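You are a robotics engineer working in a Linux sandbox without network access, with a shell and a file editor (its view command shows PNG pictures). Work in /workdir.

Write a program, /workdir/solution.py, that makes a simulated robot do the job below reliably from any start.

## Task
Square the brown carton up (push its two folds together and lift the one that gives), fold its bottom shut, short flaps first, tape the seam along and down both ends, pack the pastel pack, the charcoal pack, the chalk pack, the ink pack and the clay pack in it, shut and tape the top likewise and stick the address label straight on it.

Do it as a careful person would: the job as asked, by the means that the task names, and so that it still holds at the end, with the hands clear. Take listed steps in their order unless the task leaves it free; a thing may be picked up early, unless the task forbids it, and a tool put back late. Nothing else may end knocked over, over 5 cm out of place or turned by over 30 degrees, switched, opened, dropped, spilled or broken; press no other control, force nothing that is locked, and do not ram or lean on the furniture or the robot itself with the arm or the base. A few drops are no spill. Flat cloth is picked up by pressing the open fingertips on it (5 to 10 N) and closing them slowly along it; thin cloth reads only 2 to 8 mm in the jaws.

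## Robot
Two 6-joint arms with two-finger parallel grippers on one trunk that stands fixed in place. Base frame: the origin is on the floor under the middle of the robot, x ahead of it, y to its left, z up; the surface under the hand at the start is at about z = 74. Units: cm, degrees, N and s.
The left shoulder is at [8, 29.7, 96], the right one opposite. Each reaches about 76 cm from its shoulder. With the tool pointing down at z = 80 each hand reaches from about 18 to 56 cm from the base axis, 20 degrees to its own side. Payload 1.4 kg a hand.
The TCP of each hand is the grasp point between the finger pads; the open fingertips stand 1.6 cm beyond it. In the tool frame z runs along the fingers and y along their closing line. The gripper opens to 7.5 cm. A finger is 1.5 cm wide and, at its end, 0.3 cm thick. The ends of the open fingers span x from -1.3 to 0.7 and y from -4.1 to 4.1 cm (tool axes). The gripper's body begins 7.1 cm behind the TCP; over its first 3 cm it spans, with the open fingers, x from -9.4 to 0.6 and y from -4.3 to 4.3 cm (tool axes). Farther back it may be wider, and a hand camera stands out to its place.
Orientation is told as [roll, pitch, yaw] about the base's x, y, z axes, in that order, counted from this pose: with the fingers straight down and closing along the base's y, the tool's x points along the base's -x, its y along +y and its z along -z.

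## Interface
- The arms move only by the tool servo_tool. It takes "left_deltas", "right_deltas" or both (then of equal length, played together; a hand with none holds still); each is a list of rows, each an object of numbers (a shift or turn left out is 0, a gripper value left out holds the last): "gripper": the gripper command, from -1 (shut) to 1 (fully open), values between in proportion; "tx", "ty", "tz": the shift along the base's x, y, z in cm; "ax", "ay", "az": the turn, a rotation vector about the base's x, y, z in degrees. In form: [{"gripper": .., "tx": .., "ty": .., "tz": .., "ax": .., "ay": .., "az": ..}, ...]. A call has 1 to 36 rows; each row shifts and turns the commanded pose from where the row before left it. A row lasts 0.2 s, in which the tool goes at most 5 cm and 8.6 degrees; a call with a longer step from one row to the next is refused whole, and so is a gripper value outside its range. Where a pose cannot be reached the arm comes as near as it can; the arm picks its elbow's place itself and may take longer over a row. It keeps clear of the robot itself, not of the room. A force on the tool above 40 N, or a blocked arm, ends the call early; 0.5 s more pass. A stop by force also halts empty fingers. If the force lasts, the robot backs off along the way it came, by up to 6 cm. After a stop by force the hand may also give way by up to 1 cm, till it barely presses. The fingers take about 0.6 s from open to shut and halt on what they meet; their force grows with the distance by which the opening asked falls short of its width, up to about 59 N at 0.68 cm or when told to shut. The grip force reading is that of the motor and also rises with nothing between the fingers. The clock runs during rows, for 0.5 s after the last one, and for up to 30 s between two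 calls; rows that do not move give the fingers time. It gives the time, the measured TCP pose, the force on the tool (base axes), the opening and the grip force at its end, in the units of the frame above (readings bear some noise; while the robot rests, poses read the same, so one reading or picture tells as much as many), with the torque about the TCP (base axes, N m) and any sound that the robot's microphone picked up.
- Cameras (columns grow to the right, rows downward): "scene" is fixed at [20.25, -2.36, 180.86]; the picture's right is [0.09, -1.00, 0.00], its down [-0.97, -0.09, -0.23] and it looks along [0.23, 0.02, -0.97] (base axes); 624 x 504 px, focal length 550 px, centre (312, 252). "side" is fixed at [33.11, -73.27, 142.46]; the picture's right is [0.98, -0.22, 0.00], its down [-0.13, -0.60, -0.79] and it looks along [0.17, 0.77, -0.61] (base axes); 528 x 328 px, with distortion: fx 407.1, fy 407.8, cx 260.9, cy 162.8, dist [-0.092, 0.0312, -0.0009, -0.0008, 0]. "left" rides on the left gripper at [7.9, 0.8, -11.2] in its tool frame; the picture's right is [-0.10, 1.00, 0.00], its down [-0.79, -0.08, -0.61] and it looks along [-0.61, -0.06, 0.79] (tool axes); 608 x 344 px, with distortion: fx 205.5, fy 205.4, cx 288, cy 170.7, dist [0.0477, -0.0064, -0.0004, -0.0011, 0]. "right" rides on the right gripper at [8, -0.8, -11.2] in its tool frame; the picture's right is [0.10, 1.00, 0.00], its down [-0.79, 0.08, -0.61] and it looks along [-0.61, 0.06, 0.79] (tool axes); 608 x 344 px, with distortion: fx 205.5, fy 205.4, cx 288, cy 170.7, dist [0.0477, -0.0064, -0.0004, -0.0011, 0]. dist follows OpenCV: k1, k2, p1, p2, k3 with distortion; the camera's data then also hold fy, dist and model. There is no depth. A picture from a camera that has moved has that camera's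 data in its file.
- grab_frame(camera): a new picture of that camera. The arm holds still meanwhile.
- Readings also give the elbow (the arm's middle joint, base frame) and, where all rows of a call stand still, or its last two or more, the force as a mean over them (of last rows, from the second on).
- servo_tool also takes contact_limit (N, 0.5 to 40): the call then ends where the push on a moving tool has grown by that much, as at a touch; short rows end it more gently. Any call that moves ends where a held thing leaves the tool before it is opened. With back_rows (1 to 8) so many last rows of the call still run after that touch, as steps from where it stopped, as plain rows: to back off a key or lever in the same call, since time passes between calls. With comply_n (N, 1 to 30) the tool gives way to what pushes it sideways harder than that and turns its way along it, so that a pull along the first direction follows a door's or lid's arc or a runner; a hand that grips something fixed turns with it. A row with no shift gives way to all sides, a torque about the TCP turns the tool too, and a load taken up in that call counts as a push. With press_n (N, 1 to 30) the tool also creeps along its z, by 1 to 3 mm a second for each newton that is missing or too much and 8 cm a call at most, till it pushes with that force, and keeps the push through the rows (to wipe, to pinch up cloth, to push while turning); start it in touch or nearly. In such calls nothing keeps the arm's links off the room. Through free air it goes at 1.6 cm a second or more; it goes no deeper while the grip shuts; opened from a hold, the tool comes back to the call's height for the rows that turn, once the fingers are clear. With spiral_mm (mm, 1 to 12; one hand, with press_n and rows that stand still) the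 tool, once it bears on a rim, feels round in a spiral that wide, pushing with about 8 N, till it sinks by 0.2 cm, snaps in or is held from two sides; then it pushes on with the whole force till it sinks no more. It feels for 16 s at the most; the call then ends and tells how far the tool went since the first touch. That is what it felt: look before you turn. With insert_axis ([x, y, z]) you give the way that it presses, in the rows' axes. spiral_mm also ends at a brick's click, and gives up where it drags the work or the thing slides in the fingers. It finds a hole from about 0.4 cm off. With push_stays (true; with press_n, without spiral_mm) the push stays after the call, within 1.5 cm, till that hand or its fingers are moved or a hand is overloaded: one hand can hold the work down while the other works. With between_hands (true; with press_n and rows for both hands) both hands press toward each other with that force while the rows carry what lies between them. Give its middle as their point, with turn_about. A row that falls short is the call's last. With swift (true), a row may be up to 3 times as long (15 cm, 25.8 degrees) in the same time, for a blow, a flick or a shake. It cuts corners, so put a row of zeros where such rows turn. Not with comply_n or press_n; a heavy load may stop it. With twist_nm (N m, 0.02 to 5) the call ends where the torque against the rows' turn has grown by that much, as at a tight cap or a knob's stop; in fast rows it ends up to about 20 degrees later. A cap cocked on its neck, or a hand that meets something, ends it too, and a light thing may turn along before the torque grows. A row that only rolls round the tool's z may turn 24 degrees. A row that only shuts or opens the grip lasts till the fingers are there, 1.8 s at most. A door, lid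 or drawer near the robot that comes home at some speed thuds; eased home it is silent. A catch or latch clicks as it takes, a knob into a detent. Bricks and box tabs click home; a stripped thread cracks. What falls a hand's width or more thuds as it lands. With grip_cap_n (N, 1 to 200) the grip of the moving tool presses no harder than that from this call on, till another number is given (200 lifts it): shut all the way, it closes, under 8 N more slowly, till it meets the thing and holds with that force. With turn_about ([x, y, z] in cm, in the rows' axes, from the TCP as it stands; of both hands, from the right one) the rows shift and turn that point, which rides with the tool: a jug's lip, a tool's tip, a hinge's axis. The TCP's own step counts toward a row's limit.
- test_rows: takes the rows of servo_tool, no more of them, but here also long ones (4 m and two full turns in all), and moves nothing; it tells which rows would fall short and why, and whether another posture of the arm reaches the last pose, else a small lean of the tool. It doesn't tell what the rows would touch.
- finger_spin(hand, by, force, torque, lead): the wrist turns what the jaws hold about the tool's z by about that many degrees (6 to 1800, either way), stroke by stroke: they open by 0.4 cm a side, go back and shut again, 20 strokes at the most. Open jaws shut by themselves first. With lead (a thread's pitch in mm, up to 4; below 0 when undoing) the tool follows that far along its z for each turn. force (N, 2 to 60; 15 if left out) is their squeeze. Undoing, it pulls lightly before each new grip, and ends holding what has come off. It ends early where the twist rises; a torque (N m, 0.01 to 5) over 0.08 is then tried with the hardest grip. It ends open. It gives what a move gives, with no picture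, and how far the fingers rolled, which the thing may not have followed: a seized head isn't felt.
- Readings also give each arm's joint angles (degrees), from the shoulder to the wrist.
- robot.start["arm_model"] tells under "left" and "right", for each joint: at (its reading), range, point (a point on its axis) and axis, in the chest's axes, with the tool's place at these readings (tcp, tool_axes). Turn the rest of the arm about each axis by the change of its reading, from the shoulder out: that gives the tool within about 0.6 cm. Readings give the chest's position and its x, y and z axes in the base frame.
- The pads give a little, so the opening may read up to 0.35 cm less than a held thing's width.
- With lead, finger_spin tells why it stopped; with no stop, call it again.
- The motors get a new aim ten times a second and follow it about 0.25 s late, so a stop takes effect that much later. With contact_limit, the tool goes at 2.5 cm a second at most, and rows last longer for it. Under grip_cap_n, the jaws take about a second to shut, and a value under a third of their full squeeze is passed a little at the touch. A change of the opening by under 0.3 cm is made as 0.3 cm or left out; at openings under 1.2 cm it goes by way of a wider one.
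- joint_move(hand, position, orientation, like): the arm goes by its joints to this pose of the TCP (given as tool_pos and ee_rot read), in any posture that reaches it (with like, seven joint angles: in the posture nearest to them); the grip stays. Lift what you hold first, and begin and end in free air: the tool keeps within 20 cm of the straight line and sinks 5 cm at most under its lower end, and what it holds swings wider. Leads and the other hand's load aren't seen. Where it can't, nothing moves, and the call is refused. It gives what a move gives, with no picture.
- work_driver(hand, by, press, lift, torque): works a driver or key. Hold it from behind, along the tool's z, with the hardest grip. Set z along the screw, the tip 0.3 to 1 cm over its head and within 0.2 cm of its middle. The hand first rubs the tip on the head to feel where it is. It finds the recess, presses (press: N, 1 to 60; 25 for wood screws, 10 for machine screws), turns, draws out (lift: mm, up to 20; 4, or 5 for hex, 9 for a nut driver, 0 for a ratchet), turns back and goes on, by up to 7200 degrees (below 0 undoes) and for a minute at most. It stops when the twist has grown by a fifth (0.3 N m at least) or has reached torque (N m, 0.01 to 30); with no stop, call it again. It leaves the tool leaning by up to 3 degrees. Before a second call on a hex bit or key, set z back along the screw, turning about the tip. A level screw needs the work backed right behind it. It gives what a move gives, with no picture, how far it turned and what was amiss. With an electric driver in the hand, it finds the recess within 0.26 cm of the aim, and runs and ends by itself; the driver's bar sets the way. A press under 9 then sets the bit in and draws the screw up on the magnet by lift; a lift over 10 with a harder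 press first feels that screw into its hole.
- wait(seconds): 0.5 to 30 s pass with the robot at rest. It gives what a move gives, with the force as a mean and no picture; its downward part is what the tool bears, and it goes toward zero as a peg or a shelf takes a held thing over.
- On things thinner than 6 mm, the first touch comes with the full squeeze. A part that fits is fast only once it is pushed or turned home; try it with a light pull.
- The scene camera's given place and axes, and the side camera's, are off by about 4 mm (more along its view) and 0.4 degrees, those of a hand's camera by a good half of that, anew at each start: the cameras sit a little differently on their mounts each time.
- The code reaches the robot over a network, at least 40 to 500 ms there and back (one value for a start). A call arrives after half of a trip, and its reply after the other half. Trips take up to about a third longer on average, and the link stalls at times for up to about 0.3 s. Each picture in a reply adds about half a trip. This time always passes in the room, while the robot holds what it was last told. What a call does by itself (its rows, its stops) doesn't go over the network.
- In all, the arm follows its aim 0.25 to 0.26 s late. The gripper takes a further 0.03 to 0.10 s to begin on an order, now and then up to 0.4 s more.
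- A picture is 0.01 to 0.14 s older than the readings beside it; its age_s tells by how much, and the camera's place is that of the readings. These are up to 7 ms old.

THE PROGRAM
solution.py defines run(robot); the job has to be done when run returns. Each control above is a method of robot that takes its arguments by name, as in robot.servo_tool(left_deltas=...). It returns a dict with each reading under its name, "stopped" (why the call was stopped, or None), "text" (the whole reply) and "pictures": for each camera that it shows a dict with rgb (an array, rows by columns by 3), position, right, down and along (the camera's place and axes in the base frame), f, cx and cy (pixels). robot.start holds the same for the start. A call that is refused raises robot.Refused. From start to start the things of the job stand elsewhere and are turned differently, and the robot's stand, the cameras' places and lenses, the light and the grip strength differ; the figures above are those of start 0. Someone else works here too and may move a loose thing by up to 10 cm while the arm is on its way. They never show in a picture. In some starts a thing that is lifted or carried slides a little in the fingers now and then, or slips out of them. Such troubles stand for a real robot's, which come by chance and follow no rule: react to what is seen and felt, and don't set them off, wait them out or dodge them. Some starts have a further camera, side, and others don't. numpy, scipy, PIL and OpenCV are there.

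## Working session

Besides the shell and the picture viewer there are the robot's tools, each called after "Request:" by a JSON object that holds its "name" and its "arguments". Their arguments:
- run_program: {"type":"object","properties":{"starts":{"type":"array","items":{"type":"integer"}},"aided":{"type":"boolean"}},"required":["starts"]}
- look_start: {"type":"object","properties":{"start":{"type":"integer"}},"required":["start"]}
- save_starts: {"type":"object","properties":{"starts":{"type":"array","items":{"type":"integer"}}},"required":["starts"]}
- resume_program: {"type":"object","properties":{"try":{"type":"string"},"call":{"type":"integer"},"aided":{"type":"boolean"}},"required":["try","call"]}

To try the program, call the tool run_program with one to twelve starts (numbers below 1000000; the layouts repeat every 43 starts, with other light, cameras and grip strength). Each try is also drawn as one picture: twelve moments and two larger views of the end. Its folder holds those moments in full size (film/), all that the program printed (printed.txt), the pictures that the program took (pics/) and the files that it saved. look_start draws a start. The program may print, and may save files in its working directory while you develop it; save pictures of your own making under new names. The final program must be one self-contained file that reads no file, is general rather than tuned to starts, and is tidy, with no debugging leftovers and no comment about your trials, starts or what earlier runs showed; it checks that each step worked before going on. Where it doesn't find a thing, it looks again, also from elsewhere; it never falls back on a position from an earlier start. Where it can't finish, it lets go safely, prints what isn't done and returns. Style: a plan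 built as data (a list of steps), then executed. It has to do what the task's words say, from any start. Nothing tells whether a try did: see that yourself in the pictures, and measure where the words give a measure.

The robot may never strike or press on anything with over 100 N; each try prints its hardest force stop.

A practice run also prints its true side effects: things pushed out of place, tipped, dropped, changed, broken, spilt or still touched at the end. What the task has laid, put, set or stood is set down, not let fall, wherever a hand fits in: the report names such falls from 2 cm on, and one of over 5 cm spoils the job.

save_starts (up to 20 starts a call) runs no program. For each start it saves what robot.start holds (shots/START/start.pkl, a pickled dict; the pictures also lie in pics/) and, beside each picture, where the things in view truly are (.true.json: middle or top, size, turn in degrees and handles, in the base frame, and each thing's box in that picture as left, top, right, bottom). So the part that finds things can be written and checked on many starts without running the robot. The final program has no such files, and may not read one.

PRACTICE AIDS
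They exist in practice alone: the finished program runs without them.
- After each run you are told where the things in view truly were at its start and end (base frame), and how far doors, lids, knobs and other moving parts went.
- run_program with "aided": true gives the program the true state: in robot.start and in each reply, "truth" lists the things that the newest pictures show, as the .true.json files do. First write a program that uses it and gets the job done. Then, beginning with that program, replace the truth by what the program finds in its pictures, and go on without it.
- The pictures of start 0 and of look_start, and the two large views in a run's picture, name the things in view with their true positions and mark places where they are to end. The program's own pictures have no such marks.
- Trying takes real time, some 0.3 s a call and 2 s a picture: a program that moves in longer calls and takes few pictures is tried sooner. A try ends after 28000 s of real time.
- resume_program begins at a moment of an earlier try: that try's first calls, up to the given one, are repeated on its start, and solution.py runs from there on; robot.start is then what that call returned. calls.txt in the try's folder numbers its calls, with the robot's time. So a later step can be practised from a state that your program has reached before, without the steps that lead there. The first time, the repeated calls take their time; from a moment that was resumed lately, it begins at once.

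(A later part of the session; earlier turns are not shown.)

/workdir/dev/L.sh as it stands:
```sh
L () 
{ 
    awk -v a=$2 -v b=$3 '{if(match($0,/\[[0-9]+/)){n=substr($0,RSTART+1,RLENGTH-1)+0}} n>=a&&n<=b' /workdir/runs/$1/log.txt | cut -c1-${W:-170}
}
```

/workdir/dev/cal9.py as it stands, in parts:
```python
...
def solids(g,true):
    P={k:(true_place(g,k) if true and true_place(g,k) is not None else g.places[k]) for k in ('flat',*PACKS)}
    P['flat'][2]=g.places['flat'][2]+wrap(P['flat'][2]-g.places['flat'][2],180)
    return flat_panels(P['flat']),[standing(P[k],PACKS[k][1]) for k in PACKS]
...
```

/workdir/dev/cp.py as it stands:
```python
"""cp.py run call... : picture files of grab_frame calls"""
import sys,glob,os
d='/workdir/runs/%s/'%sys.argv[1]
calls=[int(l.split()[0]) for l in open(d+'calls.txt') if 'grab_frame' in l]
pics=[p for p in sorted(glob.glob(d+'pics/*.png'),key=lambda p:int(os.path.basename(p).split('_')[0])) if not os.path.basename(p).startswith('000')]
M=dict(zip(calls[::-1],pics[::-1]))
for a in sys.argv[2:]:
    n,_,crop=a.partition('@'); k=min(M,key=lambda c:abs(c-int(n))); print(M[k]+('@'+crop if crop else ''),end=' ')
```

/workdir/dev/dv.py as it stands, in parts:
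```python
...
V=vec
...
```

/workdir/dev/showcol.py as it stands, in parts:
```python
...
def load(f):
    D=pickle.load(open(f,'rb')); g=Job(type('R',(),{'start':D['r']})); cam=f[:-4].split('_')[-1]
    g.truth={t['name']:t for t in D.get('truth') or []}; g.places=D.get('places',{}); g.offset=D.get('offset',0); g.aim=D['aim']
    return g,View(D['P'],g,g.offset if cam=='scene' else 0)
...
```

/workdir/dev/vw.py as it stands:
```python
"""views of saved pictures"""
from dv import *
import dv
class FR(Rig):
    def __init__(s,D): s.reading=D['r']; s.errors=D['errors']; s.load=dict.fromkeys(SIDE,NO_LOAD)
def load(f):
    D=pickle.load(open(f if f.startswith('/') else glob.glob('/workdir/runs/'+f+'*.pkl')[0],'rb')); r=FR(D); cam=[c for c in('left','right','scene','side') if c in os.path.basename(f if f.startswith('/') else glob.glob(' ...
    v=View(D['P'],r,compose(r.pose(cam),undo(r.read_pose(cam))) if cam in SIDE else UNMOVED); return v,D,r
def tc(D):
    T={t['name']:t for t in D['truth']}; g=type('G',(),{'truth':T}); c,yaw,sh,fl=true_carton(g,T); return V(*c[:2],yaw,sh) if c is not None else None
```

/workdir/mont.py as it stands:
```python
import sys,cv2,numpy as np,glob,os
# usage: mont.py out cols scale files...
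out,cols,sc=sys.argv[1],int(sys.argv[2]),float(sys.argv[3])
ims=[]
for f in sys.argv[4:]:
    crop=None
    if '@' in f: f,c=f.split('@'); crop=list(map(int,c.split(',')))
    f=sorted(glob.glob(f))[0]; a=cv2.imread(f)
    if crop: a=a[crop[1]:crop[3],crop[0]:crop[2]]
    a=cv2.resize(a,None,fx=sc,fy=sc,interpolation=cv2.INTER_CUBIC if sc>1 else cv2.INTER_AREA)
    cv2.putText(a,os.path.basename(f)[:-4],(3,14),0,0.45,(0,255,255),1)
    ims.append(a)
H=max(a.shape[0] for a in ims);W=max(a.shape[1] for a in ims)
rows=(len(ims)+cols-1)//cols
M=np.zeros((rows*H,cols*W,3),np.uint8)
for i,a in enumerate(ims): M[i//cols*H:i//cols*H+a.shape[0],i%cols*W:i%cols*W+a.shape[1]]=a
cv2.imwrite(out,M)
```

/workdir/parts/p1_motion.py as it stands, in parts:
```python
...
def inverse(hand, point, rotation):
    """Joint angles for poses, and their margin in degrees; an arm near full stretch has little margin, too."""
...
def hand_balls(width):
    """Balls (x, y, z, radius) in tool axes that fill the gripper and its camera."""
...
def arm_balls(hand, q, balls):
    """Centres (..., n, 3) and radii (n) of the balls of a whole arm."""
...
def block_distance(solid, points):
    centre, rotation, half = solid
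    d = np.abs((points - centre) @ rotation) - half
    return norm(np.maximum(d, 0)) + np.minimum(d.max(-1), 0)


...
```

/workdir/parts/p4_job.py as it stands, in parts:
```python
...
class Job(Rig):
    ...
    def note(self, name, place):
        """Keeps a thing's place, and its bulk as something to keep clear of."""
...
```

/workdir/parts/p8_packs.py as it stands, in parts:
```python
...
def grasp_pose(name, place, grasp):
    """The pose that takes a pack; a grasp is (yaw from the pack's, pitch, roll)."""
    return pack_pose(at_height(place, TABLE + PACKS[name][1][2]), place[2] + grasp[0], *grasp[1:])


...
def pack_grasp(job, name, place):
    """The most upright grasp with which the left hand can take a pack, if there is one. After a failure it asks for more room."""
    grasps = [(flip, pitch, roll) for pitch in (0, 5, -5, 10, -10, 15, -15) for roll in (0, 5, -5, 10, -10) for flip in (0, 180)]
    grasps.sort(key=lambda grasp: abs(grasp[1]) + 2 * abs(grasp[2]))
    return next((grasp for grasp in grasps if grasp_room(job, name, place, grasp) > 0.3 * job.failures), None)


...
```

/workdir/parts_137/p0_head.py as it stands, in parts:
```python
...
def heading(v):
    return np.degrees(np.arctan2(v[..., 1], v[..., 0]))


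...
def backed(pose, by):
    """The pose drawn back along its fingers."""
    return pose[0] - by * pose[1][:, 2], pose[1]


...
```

```bash
cd /workdir; . dev/L.sh; L 138_start65 589 640 | cut -c1-200; ls runs/138_start65/pics | grep -E "^58" | grep png; cat > dev/t2.py <<'EOF'
from dv import *
g,_=pickle.load(open('/workdir/runs/138_start65/ck_18.pkl','rb'))
print(g.errors, g.front, g.work)
for k,s in g.solids.items(): print(k,s[0].round(1),s[2].round(1),heading(s[1][:,0]).round())
p=V(57.6,10.9,251.7); g.note('clay',p); gr=pack_grasp(g,'clay',p); print(gr)
P=backed(grasp_pose('clay',p,gr),4.5); print(P, inverse('left',*P))
q=inverse('left',*P)[0]; c,r=arm_balls('left',q,hand_balls(7.1))
for k,s in g.solids.items(): d=block_distance(s,c)-r; print(k,d.min().round(1),d.argmin(),c[d.argmin()].round(1))
EOF
cd dev; python3 t2.py
```

```text
[589 t783] seek carton [34.  -7.5 84.1 91.8] 
   route left [589] clearance [ 4.7  4.7  4.6  4.5  4.6  4.2  3.4  2.5  1.   0.2 -0.2]
[593 t792] seek carton [34.1 -7.5 84.2 92.1] err [ 0.  -0.4  1.2] shear 87 lb90 rb90
[599 t800] seek carton [40.4 -0.3 86.6 92.1] err [ 0.1 -0.3  1.6] shear 87 lb90 rb90
[599 t800] steer 42 False 10 [40.5  0.  90. ] [40.5  0.  90. ] [40.4 -0.3 86.6] 
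[601 t802] seek carton [40.9 -0.1 88.3 91.9] err [ 0.1 -0.4  1.3] shear 87 lb90 rb90
[601 t802] steer 42 False 10 [40.5  0.  90. ] [40.6  0.2 92.7] [40.9 -0.1 88.3] 
[603 t805] seek carton [40.9 -0.1 88.4 91.8] err [ 0.1 -0.3  1.4] shear 87 lb90 rb90
[604 t805] seek clay [ 57.7  10.9 254.2] err [ 0.1 -0.3  0.2]
[606 t809] seek near clay [ 57.3  10.5 253.7] err [-0.3 -0.7 -0.3]
[609 t815] drag clay [ 57.7  10.9 254.2] [-7.1 13.1  0. ] 39.0 [-15.4 -36.9 -43.4] 
[616 t822] dragged clay [51.2 21.4 79.1] | [51.6 23.  75.2] yaw 255 tilt 0
[617 t822] seek near clay [ 51.4  22.3 253.8] err [-0.2 -0.7 -1.2]
[619 t826] seek near clay [ 51.2  22.5 255. ] err [-0.4 -0.5 -0. ]
[619 t826] grasp [0, 0, 0] 
[626 t833] seized clay 4.4 0.1 | s 23.5 b 8.9 z [74.0, 76.4] yaw -12 tilt 0
   route left [627] clearance [2.1 3.1 3.7 4.1 4.1 3.9 3.7 3.4 2.6 1.6 0.7]
[629 t840] seek carton [40.9 -0.1 88.4 91.5] err [ 0.1 -0.4  1.4] shear 87 bb90 fb90 lb90
[634 t844] entry clay [-0.5 -0.3 -0. ] | s 0.1 b -2.4 z [84.6, 87.5] yaw -89 tilt 4
[637 t846] lowered clay [-0.1  0.1 -0.1] [ 1.  -2.5 -1.4] | s 0.2 b -3.9 z [81.2, 83.9] yaw -90 tilt 2
[640 t848] stowed clay 0.2 [-0.4  0.1  0.2] | s 0.0 b -3.7 z [80.4, 83.1] yaw -90 tilt 3
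580_left.png
584_scene.png
585_left.png
587_scene.png
588_left.png
{'left': array([ 0.98, -0.29,  1.57,  4.32, -0.05,  4.84,  2.33,  0.48, -0.29]), 'right': array([ 0.29,  0.38,  0.32,  1.05,  2.61, -2.  ,  0.75,  0.35, -0.27])} 17.642740641217916 [40.5  0. ]
table [80.  0. 69.] [ 70. 120.   5.] 0.0
body plate [-4.   0.  82.5] [20.5 45.   3.7] 0.0
body mast [ -4.4   0.  130. ] [ 2.5  2.5 45. ] 0.0
body left [ 6. 30. 92.] [5.  4.5 7.2] 0.0
body right [  6. -30.  92.] [5.  4.5 7.2] 0.0
wall [ 50.   48.4 110. ] [90.  5. 60.] 0.0
sill [-19.9  42.4  98. ] [40.  5.  3.] 0.0
board [69.1 19.  95. ] [ 5. 30. 21.] 0.0
cloth [ 47.  -49.9  76. ] [6.9 7.  3. ] 0.0
carton [40.3  0.6 83. ] [11.4  7.9  9. ] 87.0
feeder [ 62.1 -21.5  77.8] [6.  6.  3.8] -0.0
clay [58.4 10.6 75.2] [3.5 2.2 1.2] -107.0
gun handle [ 26.8 -45.4  76.2] [7.  1.2 2.2] 39.0
gun roll 0 [ 34.5 -35.8  76.8] [4.9 2.8 2.8] 0.0
gun roll 60 [ 34.5 -35.8  76.8] [4.9 2.8 2.8] 60.0
gun roll 120 [ 34.5 -35.8  76.8] [4.9 2.8 2.8] 120.0
gun nose [ 43.6 -34.3  76.9] [3.8 2.8 2.9] 39.0
(180, 10, -10)
(array([56.34, 10.02, 80.59]), array([[-0.28, -0.94,  0.22],
       [-0.94,  0.31,  0.11],
       [-0.17, -0.17, -0.97]])) (array([ 20.23,  60.65,  52.64,  57.05, 100.33,  91.93]), np.float64(6.352626746708051))
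table 4.4 9 [53.1 11.6 79. ]
body plate 11.9 7 [ 18.7  25.3 102.5]
body mast 26.2 7 [ 18.7  25.3 102.5]
body left 3.8 7 [ 18.7  25.3 102.5]
body right 46.0 36 [51.3  0.6 91. ]
wall 13.6 7 [ 18.7  25.3 102.5]
sill 7.7 7 [ 18.7  25.3 102.5]
board 1.9 6 [58.8 10.6 98.3]
cloth 43.1 36 [51.3  0.6 91. ]
carton 1.0 19 [51.2 11.7 85.6]
feeder 17.3 36 [51.3  0.6 91. ]
clay 2.8 9 [53.1 11.6 79. ]
gun handle 44.9 36 [51.3  0.6 91. ]
gun roll 0 35.5 36 [51.3  0.6 91. ]
gun roll 60 34.9 36 [51.3  0.6 91. ]
gun roll 120 34.9 36 [51.3  0.6 91. ]
gun nose 31.1 36 [51.3  0.6 91. ]
```

```bash
cd /workdir; grep -B2 -A2 STRAYED runs/13[3-7]*/log.txt | cut -c6-220 | head -80
```

```text
133_start2/log.txt-[382 t617] lid 0.0 608 
133_start2/log.txt-[383 t617] seek carton [ 40.3  -1.3 152.6  89.1] err [-0.8 -0.7  0.6] shear 87 bb91 fb91 lb100 rb100
133_start2/log.txt:[384 t626] STRAYED right [-0.3  0.2 -7.2] [-4.6 11.2  0.6] 
133_start2/log.txt-[387 t630] sight None -0.7 
133_start2/log.txt-[388 t630] sight None -0.7 

136_start3/log.txt-TROUBLE [481] Failed pack:216 > seize:136 > shift:279 > line:276 > follow:273 > play:238
136_start3/log.txt-Could not pack the charcoal pack: the move was stopped: out of reach
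136_start3/log.txt:[484 t927] STRAYED left [ 0.6 -0.2  3. ] [-0.5 -1.  -0. ] 
136_start3/log.txt-===== 16 pack the charcoal pack
136_start3/log.txt-[487 t935] seek carton [43.5  0.  87.7 89.8] 

136_start30/log.txt-[892 t1270] steer 42 True 10 [ 45.4  -2.6 150.4] [ 45.4  -2.8 140.2] [ 45.6  -2.6 154.4] 
136_start30/log.txt-[894 t1273] seek carton [ 45.5  -2.6 154.5  90.9] err [0.4 0.4 0.5] shear 89 bb90 bt90 fb90 ft90 lt93 rt94
136_start30/log.txt:[896 t1284] STRAYED left [ 2.9 -0.7  3.1] [-3.5 -6.8  1.7] 
136_start30/log.txt:[897 t1291] STRAYED left [-2.1  0.2 -2.2] [ 2.4  4.7 -1.8] 
136_start30/log.txt-[902 t1306] seek carton [ 45.6  -2.6 154.5  90. ] err [0.4 0.5 0.5] shear 89 bt90 ft90 lb90 lt93 rt94
136_start30/log.txt-[907 t1315] seek carton [ 40.5  -0.4 116.1  90.1] err [0.3 0.6 0.1] shear 89 bt90 ft90 lb90 lt92 rt94

136_start52/log.txt-[595 t822] seek near clay [ 52.8  17.4 244. ] err [-0.6 -0.2 -1. ]
136_start52/log.txt-[604 t831] seized clay [244.0, 15, 0] 4.5 -0.1 | s 18.3 b 11.7 z [74.0, 76.4] yaw -24 tilt 0
136_start52/log.txt:[605 t832] STRAYED left [-0.9  0.  -2.3] [ 1.   2.2 -0.3] 
136_start52/log.txt-   !! [606] ['left hand out of reach, approached as far as the arm can: row 16 (row 16: joint 4 at its end (1 is at the shoulder); short by 1.9 cm and 3.0 degrees)']
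136_start52/log.txt:[607 t838] STRAYED left [1.9 1.1 3.1] [ 0.1 -4.  -4. ] 
136_start52/log.txt-[610 t842] seek carton [40.8 -0.2 88.8 92.6] err [ 0.5 -0.3  0.8] shear 87 fb90
136_start52/log.txt-[617 t849] stowed clay 2.7 [-0.7  5.6 19.4] | s -0.5 b -0.6 z [83.0, 85.6] yaw -87 tilt 2

136_start52/log.txt-[627 t870] seek carton [40.9 -0.3 89.7 91.9] 
136_start52/log.txt-[628 t870] seek clay [ 54.1  18.  243.5] err [ 0.5 -0.1 -0.5]
136_start52/log.txt:[629 t876] STRAYED left [ 0.4 -1.1  4.9] [-4.1 -2.8  1.1] 
136_start52/log.txt-[632 t881] seek near clay [ 53.   17.9 242.5] err [-0.6 -0.2 -1.5]
136_start52/log.txt-[639 t888] seized clay [242.5, 10, 0] 4.5 -0.2 | s 18.5 b 12.6 z [74.0, 76.4] yaw -27 tilt 0
136_start52/log.txt:[640 t890] STRAYED left [-1.  -0.1 -2.3] [0.9 1.9 0.1] 
136_start52/log.txt-   route left [640] clearance [-0.6  1.   3.2  3.5  3.6  3.7  3.7  3.6  3.2  2.8  0.6]
136_start52/log.txt-   !! [641] ['left hand out of reach, approached as far as the arm can: row 19 (row 19: joint 4 at its end (1 is at the shoulder); short by 0.9 cm and 5.0 degrees)']
136_start52/log.txt:[642 t895] STRAYED left [2.  0.2 4. ] [-1.3 -6.3 -5.2] 
136_start52/log.txt-   route left [643] clearance [2.5 2.8 3.2 3.6 3.7 3.6 3.6 3.5 2.3 1.4 0.6]
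136_start52/log.txt-[645 t899] seek carton [40.9 -0.3 89.7 92.3] err [ 0.4 -0.3  0.7] shear 87 fb90

136_start52/log.txt-[665 t935] seek near clay [ 53.1  18.  242.9] err [-0.5 -0.2 -0.1]
136_start52/log.txt-[674 t944] seized clay [242.9, 10, 0] 4.5 -0.2 | s 18.7 b 12.4 z [74.0, 76.4] yaw -27 tilt 0
136_start52/log.txt:[675 t946] STRAYED left [-0.9  0.  -2.5] [1.1 2.  0. ] 
136_start52/log.txt-   route left [675] clearance [-0.9 -0.7  2.5  3.5  3.7  3.9  4.1  4.1  3.6  3.   0.6]
136_start52/log.txt-   !! [676] ['left hand out of reach, approached as far as the arm can: row 23 (row 23: joint 4 at its end (1 is at the shoulder); short by 0.6 cm and 5.0 degrees)']
136_start52/log.txt:[677 t952] STRAYED left [ 1.8 -0.3  3.3] [-2.8 -3.7 -4.1] 
136_start52/log.txt-[680 t955] seek carton [41.4 -1.2 86.5 91.6] err [ 0.2 -0.2  2.5] shear 87 fb90
136_start52/log.txt-[687 t963] stowed clay 2.8 [-1.8  6.1 18.5] | s -0.4 b -0.7 z [82.9, 85.9] yaw -86 tilt 4

136_start55/log.txt-[410 t579] seek near pastel [ 56.5  25.4 282.1] err [0.  0.2 0.1]
136_start55/log.txt-[418 t588] seized pastel [462.1, 0, 0] 5.6 0.3 | s 23.7 b 14.1 z [74.0, 76.4] yaw 15 tilt 0
136_start55/log.txt:[419 t590] STRAYED left [-0.7 -0.  -2.5] [-0.3  2.1 -0.2] 
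136_start55/log.txt-   !! [420] ['left hand out of reach, approached as far as the arm can: row 16 (row 16: joint 4 at its end (1 is at the shoulder); short by 2.3 cm and 8.0 degrees)']
136_start55/log.txt-[423 t598] seek carton [41.2  2.5 88.3 91. ] err [0.  0.2 1.3] shear 87 lb96

136_start78/log.txt-===== 25 check the top's tape
136_start78/log.txt-[850 t1148] seek carton [ 44.6  -1.4 160.1  90. ] err [ 1.2 -0.1  0.1] shear 89 bb90 bt91 ft90 lt94 rt95
136_start78/log.txt:[851 t1156] STRAYED left [ 2.6 -1.1  3.1] [-3.4 -6.6  1.7] 
136_start78/log.txt:[852 t1161] STRAYED left [-2.8  0.3 -2.7] [ 3.   6.2 -3.1] 
136_start78/log.txt-   route left [852] clearance [-0.5  1.8  4.8  4.6  4.5  4.3  4.2  4.2  4.6  2.7  1.4]
136_start78/log.txt-   route right [853] clearance [ 1.9  4.3  4.2  4.   3.6  3.4  3.3  3.4  3.   1.1 -0.7]

137_start7/log.txt-TROUBLE [284] Failed tape:260 > tape_up_first_end:193 > travel:345
137_start7/log.txt-Could not tape the bottom: the move was stopped: stopped in row 24 (right hand): the held thing left the tool; the commanded pose is now the measured one
137_start7/log.txt:[288 t555] STRAYED left [ 3.7 -3.6  4.4] [ -9.5 -10.3  -0.1] 
137_start7/log.txt-===== 12 tape the bottom
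137_start7/log.txt-[293 t565] seek carton [ 42.3   0.6 156.7  89.4] err [-0.1  0.4 -1.3] shear 87 bb53 fb53 rb94
```

```bash
cd /workdir; . dev/L.sh; L 138_start70 520 548 | cut -c1-200; echo; L 138_start67 470 492 | cut -c1-200; echo; L 138_start71 262 306 | cut -c1-200
```

```text
[524 t848] seized chalk 5.5 0.5 | s 11.7 b 16.5 z [74.0, 76.8] yaw 56 tilt 0
[527 t855] seek carton [40.1  0.  86.9 90.7] err [-0.1  0.  -0.1] shear 89 bb90 fb90 lb90
[532 t861] entry chalk [ 0.   0.3 -0. ] | s -0.1 b -3.2 z [82.0, 87.8] yaw -88 tilt 19
   !! [533] stopped in row 6 (left hand): the held thing left the tool; the commanded pose is now the measured one
[533]  l t864.6 p[35.6  0.4 81.8] e[-1.6 -0.1 -3.7] r[ 0.  0. -0.] m12 F[-0.4 -0.3  0.9] w3.43
[533]  r t864.6 p[ 38.9 -15.6  86.6] e[-0.1  0.2 -0.2] r[-0.  0. -0.] m37 F[ 1.1 -0.8  0. ] w0.0
TROUBLE [533] Failed pack:252 > stow:233 > lower_pack:203 > line:276 > follow:273 > play:238
Could not pack the chalk pack: the move was stopped: stopped in row 6 (left hand): the held thing left the tool; the commanded pose is now the measured one
   route left [536] clearance [-5.4 -4.9 -4.2 -3.2 -2.5 -1.   0.7  2.   2.4  2.   1.2]
===== 17 pack the chalk pack
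[545 t889] seek carton [59.2  7.8 45.6 75. ] 
TROUBLE [545] Failed pack:250 > steer:281 > choose_clamp:264
Could not pack the chalk pack: the carton is out of reach
===== 17 pack the chalk pack
[548 t893] seek carton [59.4  7.8 47.3 76.5] 
TROUBLE [548] Failed pack:250 > steer:281 > choose_clamp:264
Could not pack the chalk pack: the carton is out of reach
===== 29 put the gun back

[474 t818] entry charcoal [ 0.2  0.1 -0. ] | s 1.8 b -1.3 z [83.7, 86.9] yaw -1 tilt 16
[477 t822] lowered charcoal [ 0.9 -0.1  0.6] [ 2.6 -0.6 -0.1] | s 1.0 b -3.1 z [75.8, 79.2] yaw -1 tilt 17
[481 t827] stowed charcoal 0.1 [ 2.7 -2.9  4.2] | s 1.3 b -3.9 z [74.4, 77.7] yaw 0 tilt 9
[486 t838] seek carton [41.3 -0.  87.1 90. ] err [0.  0.2 0.1] shear 89 fb90 rb91
[489 t838] berth charcoal None | s 1.4 b -3.7 z [74.4, 77.3] yaw 0 tilt 4
[490 t838] seek charcoal [ 55.1  21.7 224.2] err [ 17.4  20.4 -42.8]
TROUBLE [490] Failed pack:255
Could not pack the charcoal pack: the charcoal pack is not in the carton
===== 16 pack the charcoal pack

[265 t414] gun taken 2.2 | c [41.1 -0.8 86.6] yaw 155 shear 87 bb53 fb53 rb99
[267 t416] lifted | handle [-0.7  0.1 -0.4] centre-handle [9.3 1.6 0.1]
[268 t416] seek carton [ 41.1  -0.4 154.5  87.4] err [-0.   0.5 -0.5] shear 87 bb53 fb53 rb99
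[270 t420] seek carton [ 41.1  -0.3 154.9  87.2] err [-0.   0.6 -0.1] shear 87 bb53 fb53 lb98 rb99
[275 t425] seam [ 0.7  0.1 -0.4] | c [41.  -0.8 86.6] yaw 155 shear 87 bb60 fb58 lb98 rb99
[277 t427] seam [ 0.8  0.1 -0.7] | c [41.  -0.8 86.6] yaw 155 shear 87 bb75 fb72 lb98 rb99
[279 t428] seam [ 0.8  0.1 -0.9] | c [41.  -0.8 86.6] yaw 155 shear 87 bb90 fb88 lb98 rb99
[281 t429] seam [ 0.8  0.  -0.7] | c [41.  -0.9 86.6] yaw 155 shear 87 bb90 fb89 lb98 rb99
[283 t430] seam [ 0.7 -0.2 -0.5] | c [41.1 -0.8 86.6] yaw 155 shear 87 bb90 fb90 lb98 rb99
[285 t431] seam [ 0.5 -0.3 -0.6] | c [41.1 -0.8 86.6] yaw 155 shear 87 bb90 fb90 lb98 rb99
[286 t431] lid 0.0 975 
[287 t431] seek carton [ 41.3  -0.4 154.6  88.2] err [ 0.2  0.4 -0.4] shear 87 bb90 fb90 lb98 rb99
   !! [288] stopped in row 31 (right hand): the held thing left the tool; the commanded pose is now the measured one
[288]  l t440.1 p[32.9  3.2 93.5] e[ 3.2 -4.2  6.9] r[-12. -11.   0.] m50 F[-1.8  1.2  6.4] w5.0
[288]  r t440.1 p[ 48.7  -2.9 113.1] e[ 8.  41.3 28.2] r[ 91.  62. -87.] m26 F[ 0.5  0.1 -0.1] w0.0
TROUBLE [288] Failed tape:260 > tape_up_first_end:193 > travel:349
Could not tape the bottom: the move was stopped: stopped in row 31 (right hand): the held thing left the tool; the commanded pose is now the measured one
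[292 t446] STRAYED left [ 3.2 -4.2  5.3] [-10.9  -9.5  -0.7] 
===== 12 tape the bottom
[297 t456] seek carton [ 43.2  -1.7 154.6  87.3] err [ 0.   0.5 -0.4] shear 87 bb53 fb53 rb99
[298 t456] seek gun None 
[299 t456] seek gun None 
[300 t456] seek gun None 
[302 t461] seek gun None 
[304 t463] seek gun None 
[306 t466] seek gun None 
TROUBLE [306] Failed tape:252 > fetch_gun:87 > find:120
Could not tape the bottom: the gun is nowhere to be seen
===== 12 tape the bottom
```

```bash
cd /workdir; python3 mont.py v/m.png 3 0.9 $(python3 dev/cp.py 138_start71 287 298 300 302 304 306); cat > dev/t2.py <<'EOF'
from vw import *
for f in sorted(glob.glob('/workdir/runs/138_start71/p*_s12_*.pkl')):
    D=pickle.load(open(f,'rb')); T={t['name']:t for t in D['truth'] or []}
    print(f[-20:],D['n'],T.get('red tape gun'))
    if D['n']>300: break
EOF
cd dev; python3 t2.py | cut -c1-420
```

```text
1/p042_s12_scene.pkl 254 None
1/p043_s12_scene.pkl 255 None
1/p044_s12_scene.pkl 258 {'name': 'red tape gun', 'centre': [40.8, -41.0, 76.9], 'size': [30.7, 12.5, 5.8], 'yaw': 46.0, 'tilt': 0, 'foot_top_z': [74.0, 79.8], 'handles': [[35.6, -49.0, 76.9]]}
1/p045_s12_right.pkl 260 {'name': 'red tape gun', 'centre': [40.8, -41.0, 76.9], 'size': [30.7, 12.5, 5.8], 'yaw': 46.0, 'tilt': 0, 'foot_top_z': [74.0, 79.8], 'handles': [[35.6, -49.0, 76.9]]}
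1/p046_s12_scene.pkl 268 {'name': 'red tape gun', 'centre': [40.4, -40.4, 82.8], 'size': [30.7, 12.5, 5.8], 'yaw': 46.0, 'tilt': 2, 'foot_top_z': [79.7, 85.8], 'handles': [[35.2, -48.3, 82.7]]}
1/p047_s12_scene.pkl 270 {'name': 'red tape gun', 'centre': [40.4, -40.4, 82.8], 'size': [30.7, 12.5, 5.8], 'yaw': 46.0, 'tilt': 2, 'foot_top_z': [79.7, 85.9], 'handles': [[35.2, -48.4, 82.8]]}
1/p048_s12_scene.pkl 286 {'name': 'red tape gun', 'centre': [40.5, -40.6, 83.0], 'size': [30.7, 12.5, 5.8], 'yaw': 46.0, 'tilt': 1, 'foot_top_z': [79.9, 86.0], 'handles': [[35.2, -48.5, 82.9]]}
1/p049_s12_scene.pkl 287 {'name': 'red tape gun', 'centre': [40.5, -40.6, 83.0], 'size': [30.7, 12.5, 5.8], 'yaw': 46.0, 'tilt': 1, 'foot_top_z': [79.9, 86.0], 'handles': [[35.2, -48.5, 82.9]]}
1/p050_s12_scene.pkl 297 None
1/p051_s12_scene.pkl 298 None
1/p052_s12_scene.pkl 299 None
71/p053_s12_side.pkl 300 None
1/p054_s12_right.pkl 302 None
```

View /workdir/v/m.png

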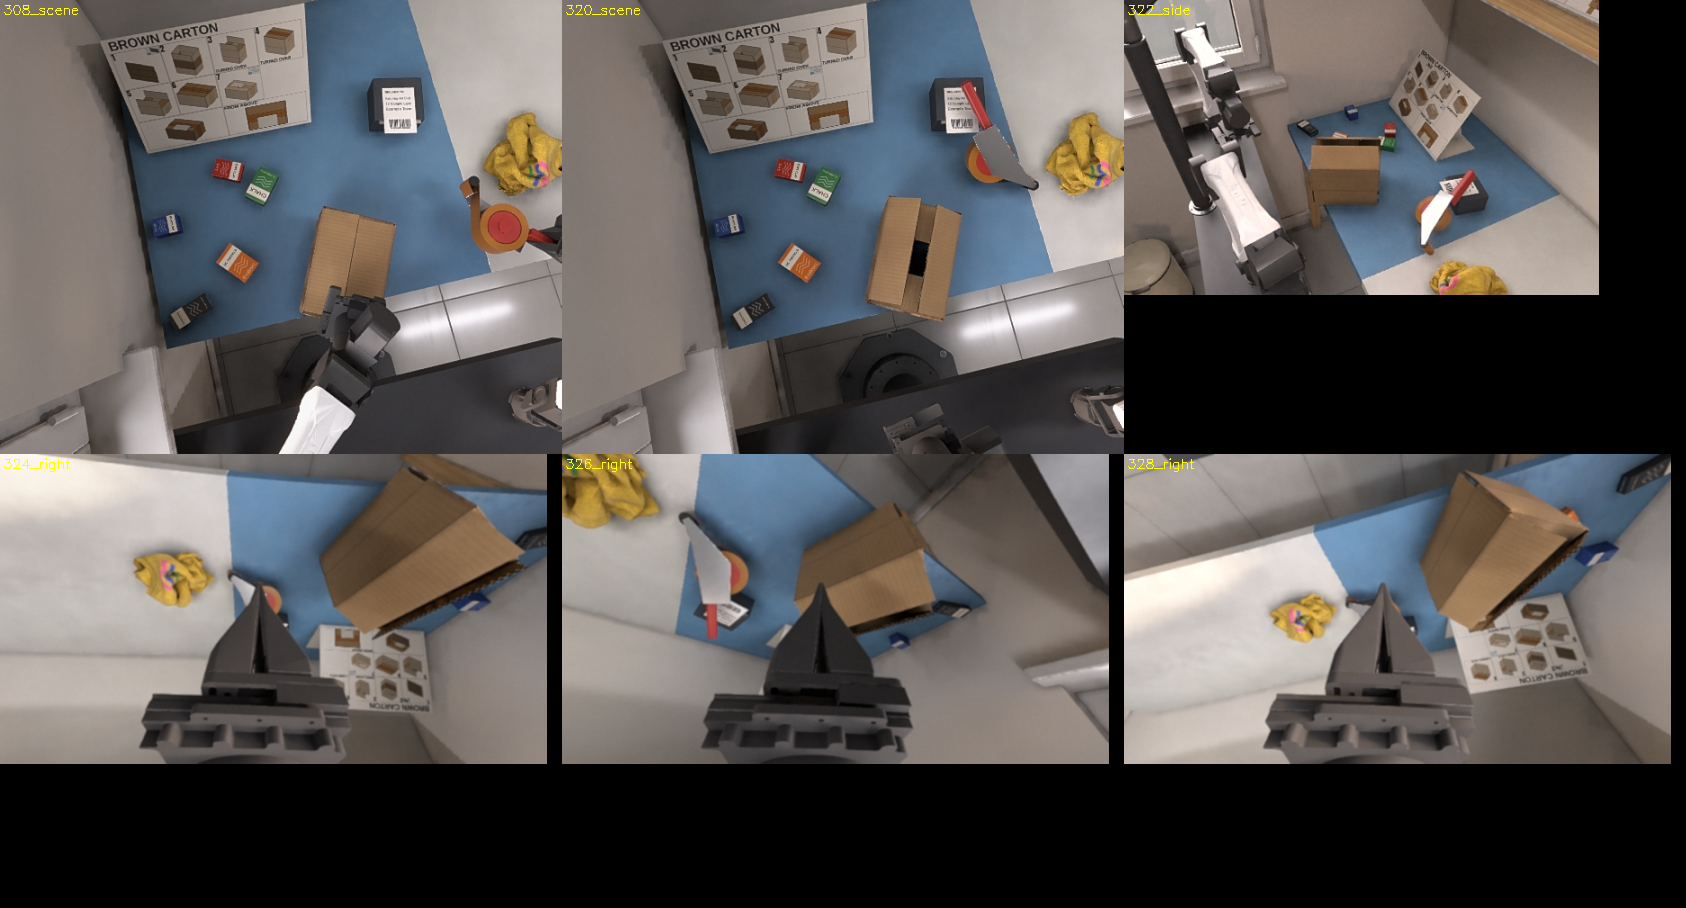

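```bash
cd /workdir; cat parts/p6*
```

```text
# ---------------------------------------------------------------- the flaps

FACE = vec(0.4, 0, 1.6)


def other(hand):
    return "right" if hand == "left" else "left"


def short_grip(job, depth):
    """The left hand's pose on the upright short flap at its end."""
    along, across = axes(job.places["carton"])
    rotation = frame(sin(28) * across - cos(28) * Z, -across)
    point = at_height(job.places["carton"], job.crease + 3) + HALF_LONG * along + 0.5 * across
    return backed(placing(TIP, point, rotation), (4.5 - depth) / cos(28))


def long_grip(job, depth):
    """The right hand's pose on the upright near long flap."""
    along, across = axes(job.places["carton"])
    lean = 44 - 1.3 * depth
    point = at_height(job.places["carton"], job.crease + 7.85 - depth) + (0.6 * depth - 9.7) * along - HALF_SHORT * across
    return placing(TIP, point, frame(sin(lean) * along - cos(lean) * Z, -along))


def hold_flap(job, hand, grip):
    """Holds the carton still by an upright flap."""
    if hand in job.anchors:
        return
    for _ in range(3):
        job.travel(hand, grip(job, -2), width=5, hold=1)
        if job.anchors or not job.moved("carton"):
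            break
    job.line(hand, shifted(grip(job, 4.5), job.aim[hand][0] - job.pose(hand)[0]), speed=2, hold=1)
    job.settle(hand, grip(job, 4.5)[0], 0.3, 1)
    job.grip(hand, 0, grip_cap_n=200)
    dbg(job, "hold", hand, job.width(hand), "truth")
    if not 0.1 < job.width(hand) < 1:
        raise Failed("the fingers missed the flap")
    job.anchors.add(hand)


def leave_flap(job, hand, grip):
    if hand in job.anchors:
        job.grip(hand, 5)
        job.line(hand, grip(job, -2))
        job.anchors.remove(hand)


def at_long_wall(job, hand):
    """The tool's axes and the spot of it that touches. The left hand leans in along the far wall, the right one against the near wall."""
    along, across = axes(job.places["carton"])
    if hand == "left":
        return turn(along, -5) @ frame(-sin(53) * along - cos(53) * Z, along), FACE
    return leaning(heading(across), 36, 85), TIP


class Bender:
    """Pushes a flap over with shut fingertips. It feels where they are, and adapts its push so that they do not slide."""

    # How far to bend, the first force, the angle by which the flap may run ahead, the fingertips' last distance from the
    # crease, and how far the wall gives way unfelt for each newton.
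    WAYS = {"left": (153, 6, 6, 5.8, 0), "right": (153, 6, 6, 5.8, 0), "far": (87, 8.3, 3, 4.7, 0.06), "near": (87, 8.3, 3, 5.2, 0.06)}

    def __init__(self, job, name):
        self.job, self.name, self.short, self.hand = job, name, name in SIDE, {"far": "left", "near": "right"}.get(name, name)
        self.until, self.force, self.lead, self.last_radius, self.give = self.WAYS[name]
        self.along, self.across = axes(job.places["carton"])
        self.end = SIDE[self.hand] * self.along
        self.out, self.edge = (self.end, self.across) if self.short else (SIDE[self.hand] * self.across, self.end)
        self.hinge = at_height(job.places["carton"], job.crease)
        self.hinge += HALF_LONG * self.out if self.short else HALF_SHORT * self.out + 0.8 * self.end + 0.35 * Z
        self.angle, self.farther, self.aside, self.drift = job.flaps[name], 0, 0, 0 * Z

    def flap(self, angle):
        return cos(angle) * Z - sin(angle) * self.out

    def crease(self, angle, force):
        return self.hinge + self.drift - self.give * force * cos(angle) * self.out

    def radius(self, angle):
        return np.interp(angle, (25, 70), (5.8 if self.short else 5.6, self.last_radius))

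    def contact(self, angle):
        """The tool's axes, and the spot of it that touches."""
        if not self.short:
            return at_long_wall(self.job, self.hand)
        lean, spin = np.interp(angle, (0, 60, 80, 100, 130, 160), (28, 34, 38, 40, 28, 12)), np.interp(angle, (15, 60), (0, 90))
        rotation = turn(self.along, -10) @ frame(-sin(lean) * self.end - cos(lean) * Z, sin(spin) * self.end - cos(spin) * self.across)
        return rotation, vec(0.4 * sin(spin), 0, 1.6)

    def aim(self, angle, force=0, off=0, held_as=None):
        rotation, spot = self.contact(angle if held_as is None else held_as)
        point = self.crease(angle, force) + self.aside * self.edge
        point += (self.radius(angle) + self.farther) * self.flap(angle) - (0.3 + off) * self.flap(angle + 90)
        return bearing(self.hand, spot, point, rotation, force * self.flap(angle + 90))

    def way(self):
        return self.hand, [self.aim(0, off=2.7)] + [self.aim(angle) for angle in range(0, self.until, 20)]

    def feel(self, goal, force):
        """The flap's angle, and how far the fingertips are from the crease and from their place along it."""
        arm = self.job.spot(self.hand, self.contact(goal)[1]) + 0.3 * self.flap(goal + 90) - self.crease(goal, force)
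        return goal + wrap(np.degrees(np.arctan2(-arm @ self.out, arm[2])) - goal), np.hypot(arm @ self.out, arm[2]), arm @ self.edge

    def bend(self, backing, drift):
        """Bends the flap step by step, and tells whether it got there.

        The other hand takes the push: backing gives its aim for a level force, and drift how far the carton has given way.
        """
        job, hand, force, angles = self.job, self.hand, self.force, [0] * 4
        approach = [self.aim(angle, off=2.7) for angle in np.linspace(0, self.angle, int(self.angle / 20) + 2)]
        job.travel(hand, approach[0], width=0)
        job.line(hand, *approach[1:], speed=2)
        job.settle(hand, approach[-1][0], 0.3, 1)
        lag = (job.aim[hand][0] - approach[-1][0]) * self.short
        self.farther, self.aside = lag @ self.flap(self.angle), lag @ self.edge
        steps = [(self.angle, 0), (self.angle + 15, 0.6 * force), (self.angle + 23, force)]
        for _ in range(24):
            job.follow({hand: [self.aim(*step) for step in steps], other(hand): [backing(push * cos(angle)) for angle, push in steps]},
                       speed=1.2, spin=5)
            self.drift, goal = drift(), steps[-1][0]
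            self.angle, reach, off = self.feel(goal, force)
            dbg(job, self.name, round(goal), round(self.angle), reach, off, force, self.farther, self.drift @ self.out, *["truth"] * (not self.short))
            if not 2.8 < reach < 7.7 or not self.short and self.angle > 102:
                job.flaps[self.name] = max(job.flaps[self.name], 0.62 * goal)
                break
            job.flaps[self.name] = max(job.flaps[self.name], 0.62 * self.angle - 3)
            angles.append(self.angle)
            if self.angle > self.until or (118 if self.short else 72) < self.angle < angles[-5] + 3:
                return True
            force = np.clip(force + 0.12 * (goal + self.lead - self.angle), 3, 13)
            self.farther = np.clip(self.farther * (1 if self.short else 0.6) + 0.45 * (self.radius(self.angle) - reach), -1.2, 1.4 if self.short else 0.6)
            self.aside = np.clip(self.aside - 0.5 * off, -1.5, 1.5) * self.short
            steps = [(min(self.angle + 10, self.until + 7), force)]
        return False

    def finish(self, bent):
        """Holds the bent flap till its crease has set, and lets it spring back."""
        job = self.job
        if not bent:
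            here = job.pose(self.hand)
            job.line(self.hand, here, shifted(here, 4 * Z), shifted(here, self.out + 9 * Z), speed=2)
            raise Failed(f"the fingers slid off the {self.name} flap")
        job.wait(3 if self.short else 5)
        dbg(job, "bent", vec(*self.feel(self.angle, 0)), "truth")
        self.farther = self.aside = 0
        steps = [(at, off) for at, off in ((130, 0), (100, 0), (75, 1), (55, 2.5)) if at < self.angle] + [(30, 5)]
        job.line(self.hand, *[self.aim(at, off=off, held_as=self.angle) for at, off in steps], speed=2)
        job.note("carton", job.places["carton"])


def keep_in_reach(job, name):
    """Looks at the carton, and steers it back if it stands so that the hands cannot hold it and fold a short flap."""
    job.find("carton")
    ways = [("left", [short_grip(job, -2)]), ("right", [long_grip(job, -2)]), Bender(job, name).way()]
    if any(min(job.room(hand, poses, 0, ("carton", *PACKS))) < 0 for hand, poses in ways):
        steer(job, 96, 0.8)


def fold_short(job, name):
    """Bends a short flap far in, so that it springs back to level. The other hand holds an upright flap."""
    anchor = other(name)
    if not job.anchors:
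        keep_in_reach(job, name)
    hold_flap(job, anchor, long_grip if anchor == "right" else short_grip)
    leave_flap(job, name, short_grip if name == "left" else long_grip)
    bender, rest, origin = Bender(job, name), job.aim[anchor], job.pose(anchor)[0]
    bent = bender.bend(lambda push: pushing(anchor, rest, 0 * Z, 0.6 * push * bender.out), lambda: (job.pose(anchor)[0] - origin) * (1, 1, 0))
    job.line(anchor, rest)
    bender.finish(bent)


def behind_wall(job, hand, force=0, off=0, up=0):
    """The aim with which shut fingers back a long wall at its crease: the left hand's the far one, the right hand's the near one."""
    along, across = axes(job.places["carton"])
    (rotation, spot), (s, thick) = at_long_wall(job, hand), ((-0.5, 1.2) if hand == "left" else (1, 0.3))
    point = at_height(job.places["carton"], job.crease - 2 + up) + s * along + (HALF_SHORT + thick + off) * SIDE[hand] * across
    return bearing(hand, spot, point, rotation, -force * (SIDE[hand] * across + 0.25 * Z))


def fold_long(job, name):
    """Folds a long flap while the other hand backs the opposite wall."""
    hand = "right" if name == "far" else "left"
    leave_flap(job, "right", long_grip)
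    steer(job, TAPING_YAW, 1.2 if name == "far" else 1.8)
    for _ in range(3):
        job.travel(hand, behind_wall(job, hand, 0, 2.5, 3), width=0, hold=1)
        if not job.moved("carton"):
            break
    job.line(hand, behind_wall(job, hand, 0, 2), hold=1, speed=1.5)
    job.settle(hand, behind_wall(job, hand, 0, 2)[0], 0.3, 1)
    job.line(hand, behind_wall(job, hand), speed=0.7)
    bender, wall = Bender(job, name), behind_wall(job, hand)[0]
    bent = bender.bend(lambda push: behind_wall(job, hand, 0.8 * push), lambda: (job.pose(hand)[0] - wall) @ bender.out * bender.out)
    job.line(hand, behind_wall(job, hand), behind_wall(job, hand, 0, 3), behind_wall(job, hand, 0, 3, 5))
    bender.finish(bent)


# ---------------------------------------------------------------- moving the carton between two fingertips

PIVOT_Z = 82.6


class Clamp:
    """Holds the carton with shut fingertips on the middles of its end walls, or of its sides.

    Fingers that lean by 42 degrees or less get a hold on the card; flatter ones reach farther, but slide.
    """

    def __init__(self, job, z, lean, roll, force, swing=10, sideways=False):
        self.job, self.z, self.lean, self.roll, self.force, self.swing, self.sideways = job, z, lean, roll, force, swing, sideways

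    def axis(self, place, limit=(0, 180)):
        return axes((0, 0, np.clip(place[2] - 90 * self.sideways, *limit)))[0]

    def pose(self, hand, place, off=0, up=0):
        side, half = SIDE[hand], HALF_SHORT if self.sideways else HALF_LONG
        facing = self.axis(place, vec(69, 111) + 11 * side)
        rotation = turn(facing, -self.swing) @ leaning(heading(-side * facing), self.lean, -self.roll * side)
        return placing(TIP, at_height(place, self.z + up) + (half + 0.5 + off) * side * self.axis(place), rotation)

    def reaches(self, *places):
        rooms = [self.job.room(hand, [self.pose(hand, place, off) for place in places for off in (0, 2.5)], 0, ("carton", *PACKS)) for hand in SIDE]
        return all(joints > 0 and gap > -0.5 for joints, gap in rooms)

    def carry(self, places, up=0, share=1, speed=1, spin=4, hold=1, **options):
        self.job.follow({hand: [pushing(hand, self.pose(hand, place, 0, up), TIP, 0.45 * Z * (up > 1) - share * self.force * side * self.axis(place))
                                for place in places] for hand, side in SIDE.items()}, speed, spin, hold=hold, **options)

    def take(self):
        job = self.job
        for _ in range(3):
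            for hand in SIDE:
                job.travel(hand, self.pose(hand, job.places["carton"], 2.5), width=0, hold=1)
            if not job.moved("carton"):
                break
        place = job.places["carton"][:3]
        for hand in SIDE:
            job.settle(hand, self.pose(hand, place, 2.5)[0], 0.25, 1)
        for share in (0, 1):
            self.carry([place], share=share, hold=share)
        return place

    def leave(self, place):
        self.job.follow({hand: [self.pose(hand, place, off, up) for off, up in ((0, 0), (2.5, 0), (3, 3))] for hand in SIDE}, speed=1.5)
        self.job.note("carton", place)


def choose_clamp(job, place, goal):
    """A hold that brings the carton to a goal, or else as far towards it as can be, and that place."""
    z, lean, force = job.crease - 2.5, np.interp(job.work[0], (41, 43.5), (50, 56)), 5.5 if job.crease == BOTTOM_UP else 8
    way = vec(*goal[:2], max(goal[2], 112) if place[2] > 120 else goal[2]) - place
    outward = vec(*-3 * axes(place)[0][:2], np.clip(way[2], -10, 10))
    for to in place + np.array([way, way + (2, -0.5, 0), 0.6 * way, 0.3 * way, outward]):
        for swing in (10, 25, 40, -10):
            for fits, clamp in ((max(place[2], to[2]) < 120, Clamp(job, z, 42, 70, force, swing)),
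                                (min(place[2], to[2]) > 120 and to[2] > place[2] - 12, Clamp(job, z, 42, 70, force, swing, True)),
                                (True, Clamp(job, z, lean, 10, force, swing))):
                if fits and clamp.reaches(place, to):
                    return clamp, to
    raise Failed("the carton is out of reach")


def astray(place, goal):
    """How far a place is from a goal, in shares of what does no harm."""
    return max(norm((place - goal)[:2]) / 2.5, abs(place[2] - goal[2]) / 5)


def steer(job, yaw, slack=1):
    """Slides and turns the carton to the work place, unless it is near enough. The fingers lead it by as much as it trails."""
    goal = vec(*job.work, yaw)
    for passes in range(7):
        place = job.find("carton")[:3]
        if astray(place, goal) < slack + 0.15 * passes:
            return
        if passes == 6:
            raise Failed("the carton would not follow the fingers")
        clamp, to = choose_clamp(job, place, goal)
        aim, ahead = clamp.take(), to
        for _ in range(4):
            clamp.carry(np.linspace(aim, ahead, int(astray(aim, ahead) / 3) + 2)[1:], speed=1.2, hold=2)
            job.note("carton", ahead)
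            job.seek(job.view(), "carton")
            before, place, aim = place, job.places["carton"][:3], ahead
            ahead = to + np.clip(aim + 0.8 * (to - place) - to, (-2.5, -2.5, -16), (2.5, 2.5, 16))
            dbg(job, "steer", clamp.lean, clamp.sideways, clamp.swing, to, aim, place)
            if not 0.5 < astray(place, to) < astray(before, to) + 0.3 or clamp.lean > 45 or not clamp.reaches(ahead):
                break
        clamp.leave((aim + place) / 2)


def turn_over(job):
    """Lifts the carton by its ends, below its middle, so that its shut end swings down."""
    steer(job, 90, 1.8)
    x, clamp = max(min(job.work[0], 40), job.front + 9), Clamp(job, PIVOT_Z, 42, 70, 7, 20)
    goal = vec(x - 1, max(job.work[1], 1.5 * (x - 40)), 90)
    clamp.carry(np.linspace(clamp.take(), goal, 4)[1:], hold=0)
    for clamp.swing, hold in ((20, 1), (-20, 3), (0, 1)):
        clamp.carry([goal], 7.4, spin=5, hold=hold)
    dbg(job, "hung", "truth")
    clamp.carry([goal], 2.5, hold=0)
    clamp.carry([goal], 0, speed=0.3, may_stop=True)
    clamp.leave(goal)
    if tape_leg(job, "left")[:, 0].min() > LEG_CONTRAST:
        raise Failed("the carton did not swing over")
    job.crease, job.flaps = UPRIGHT, dict.fromkeys(FLAPS, 0)
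    job.find("carton")
```

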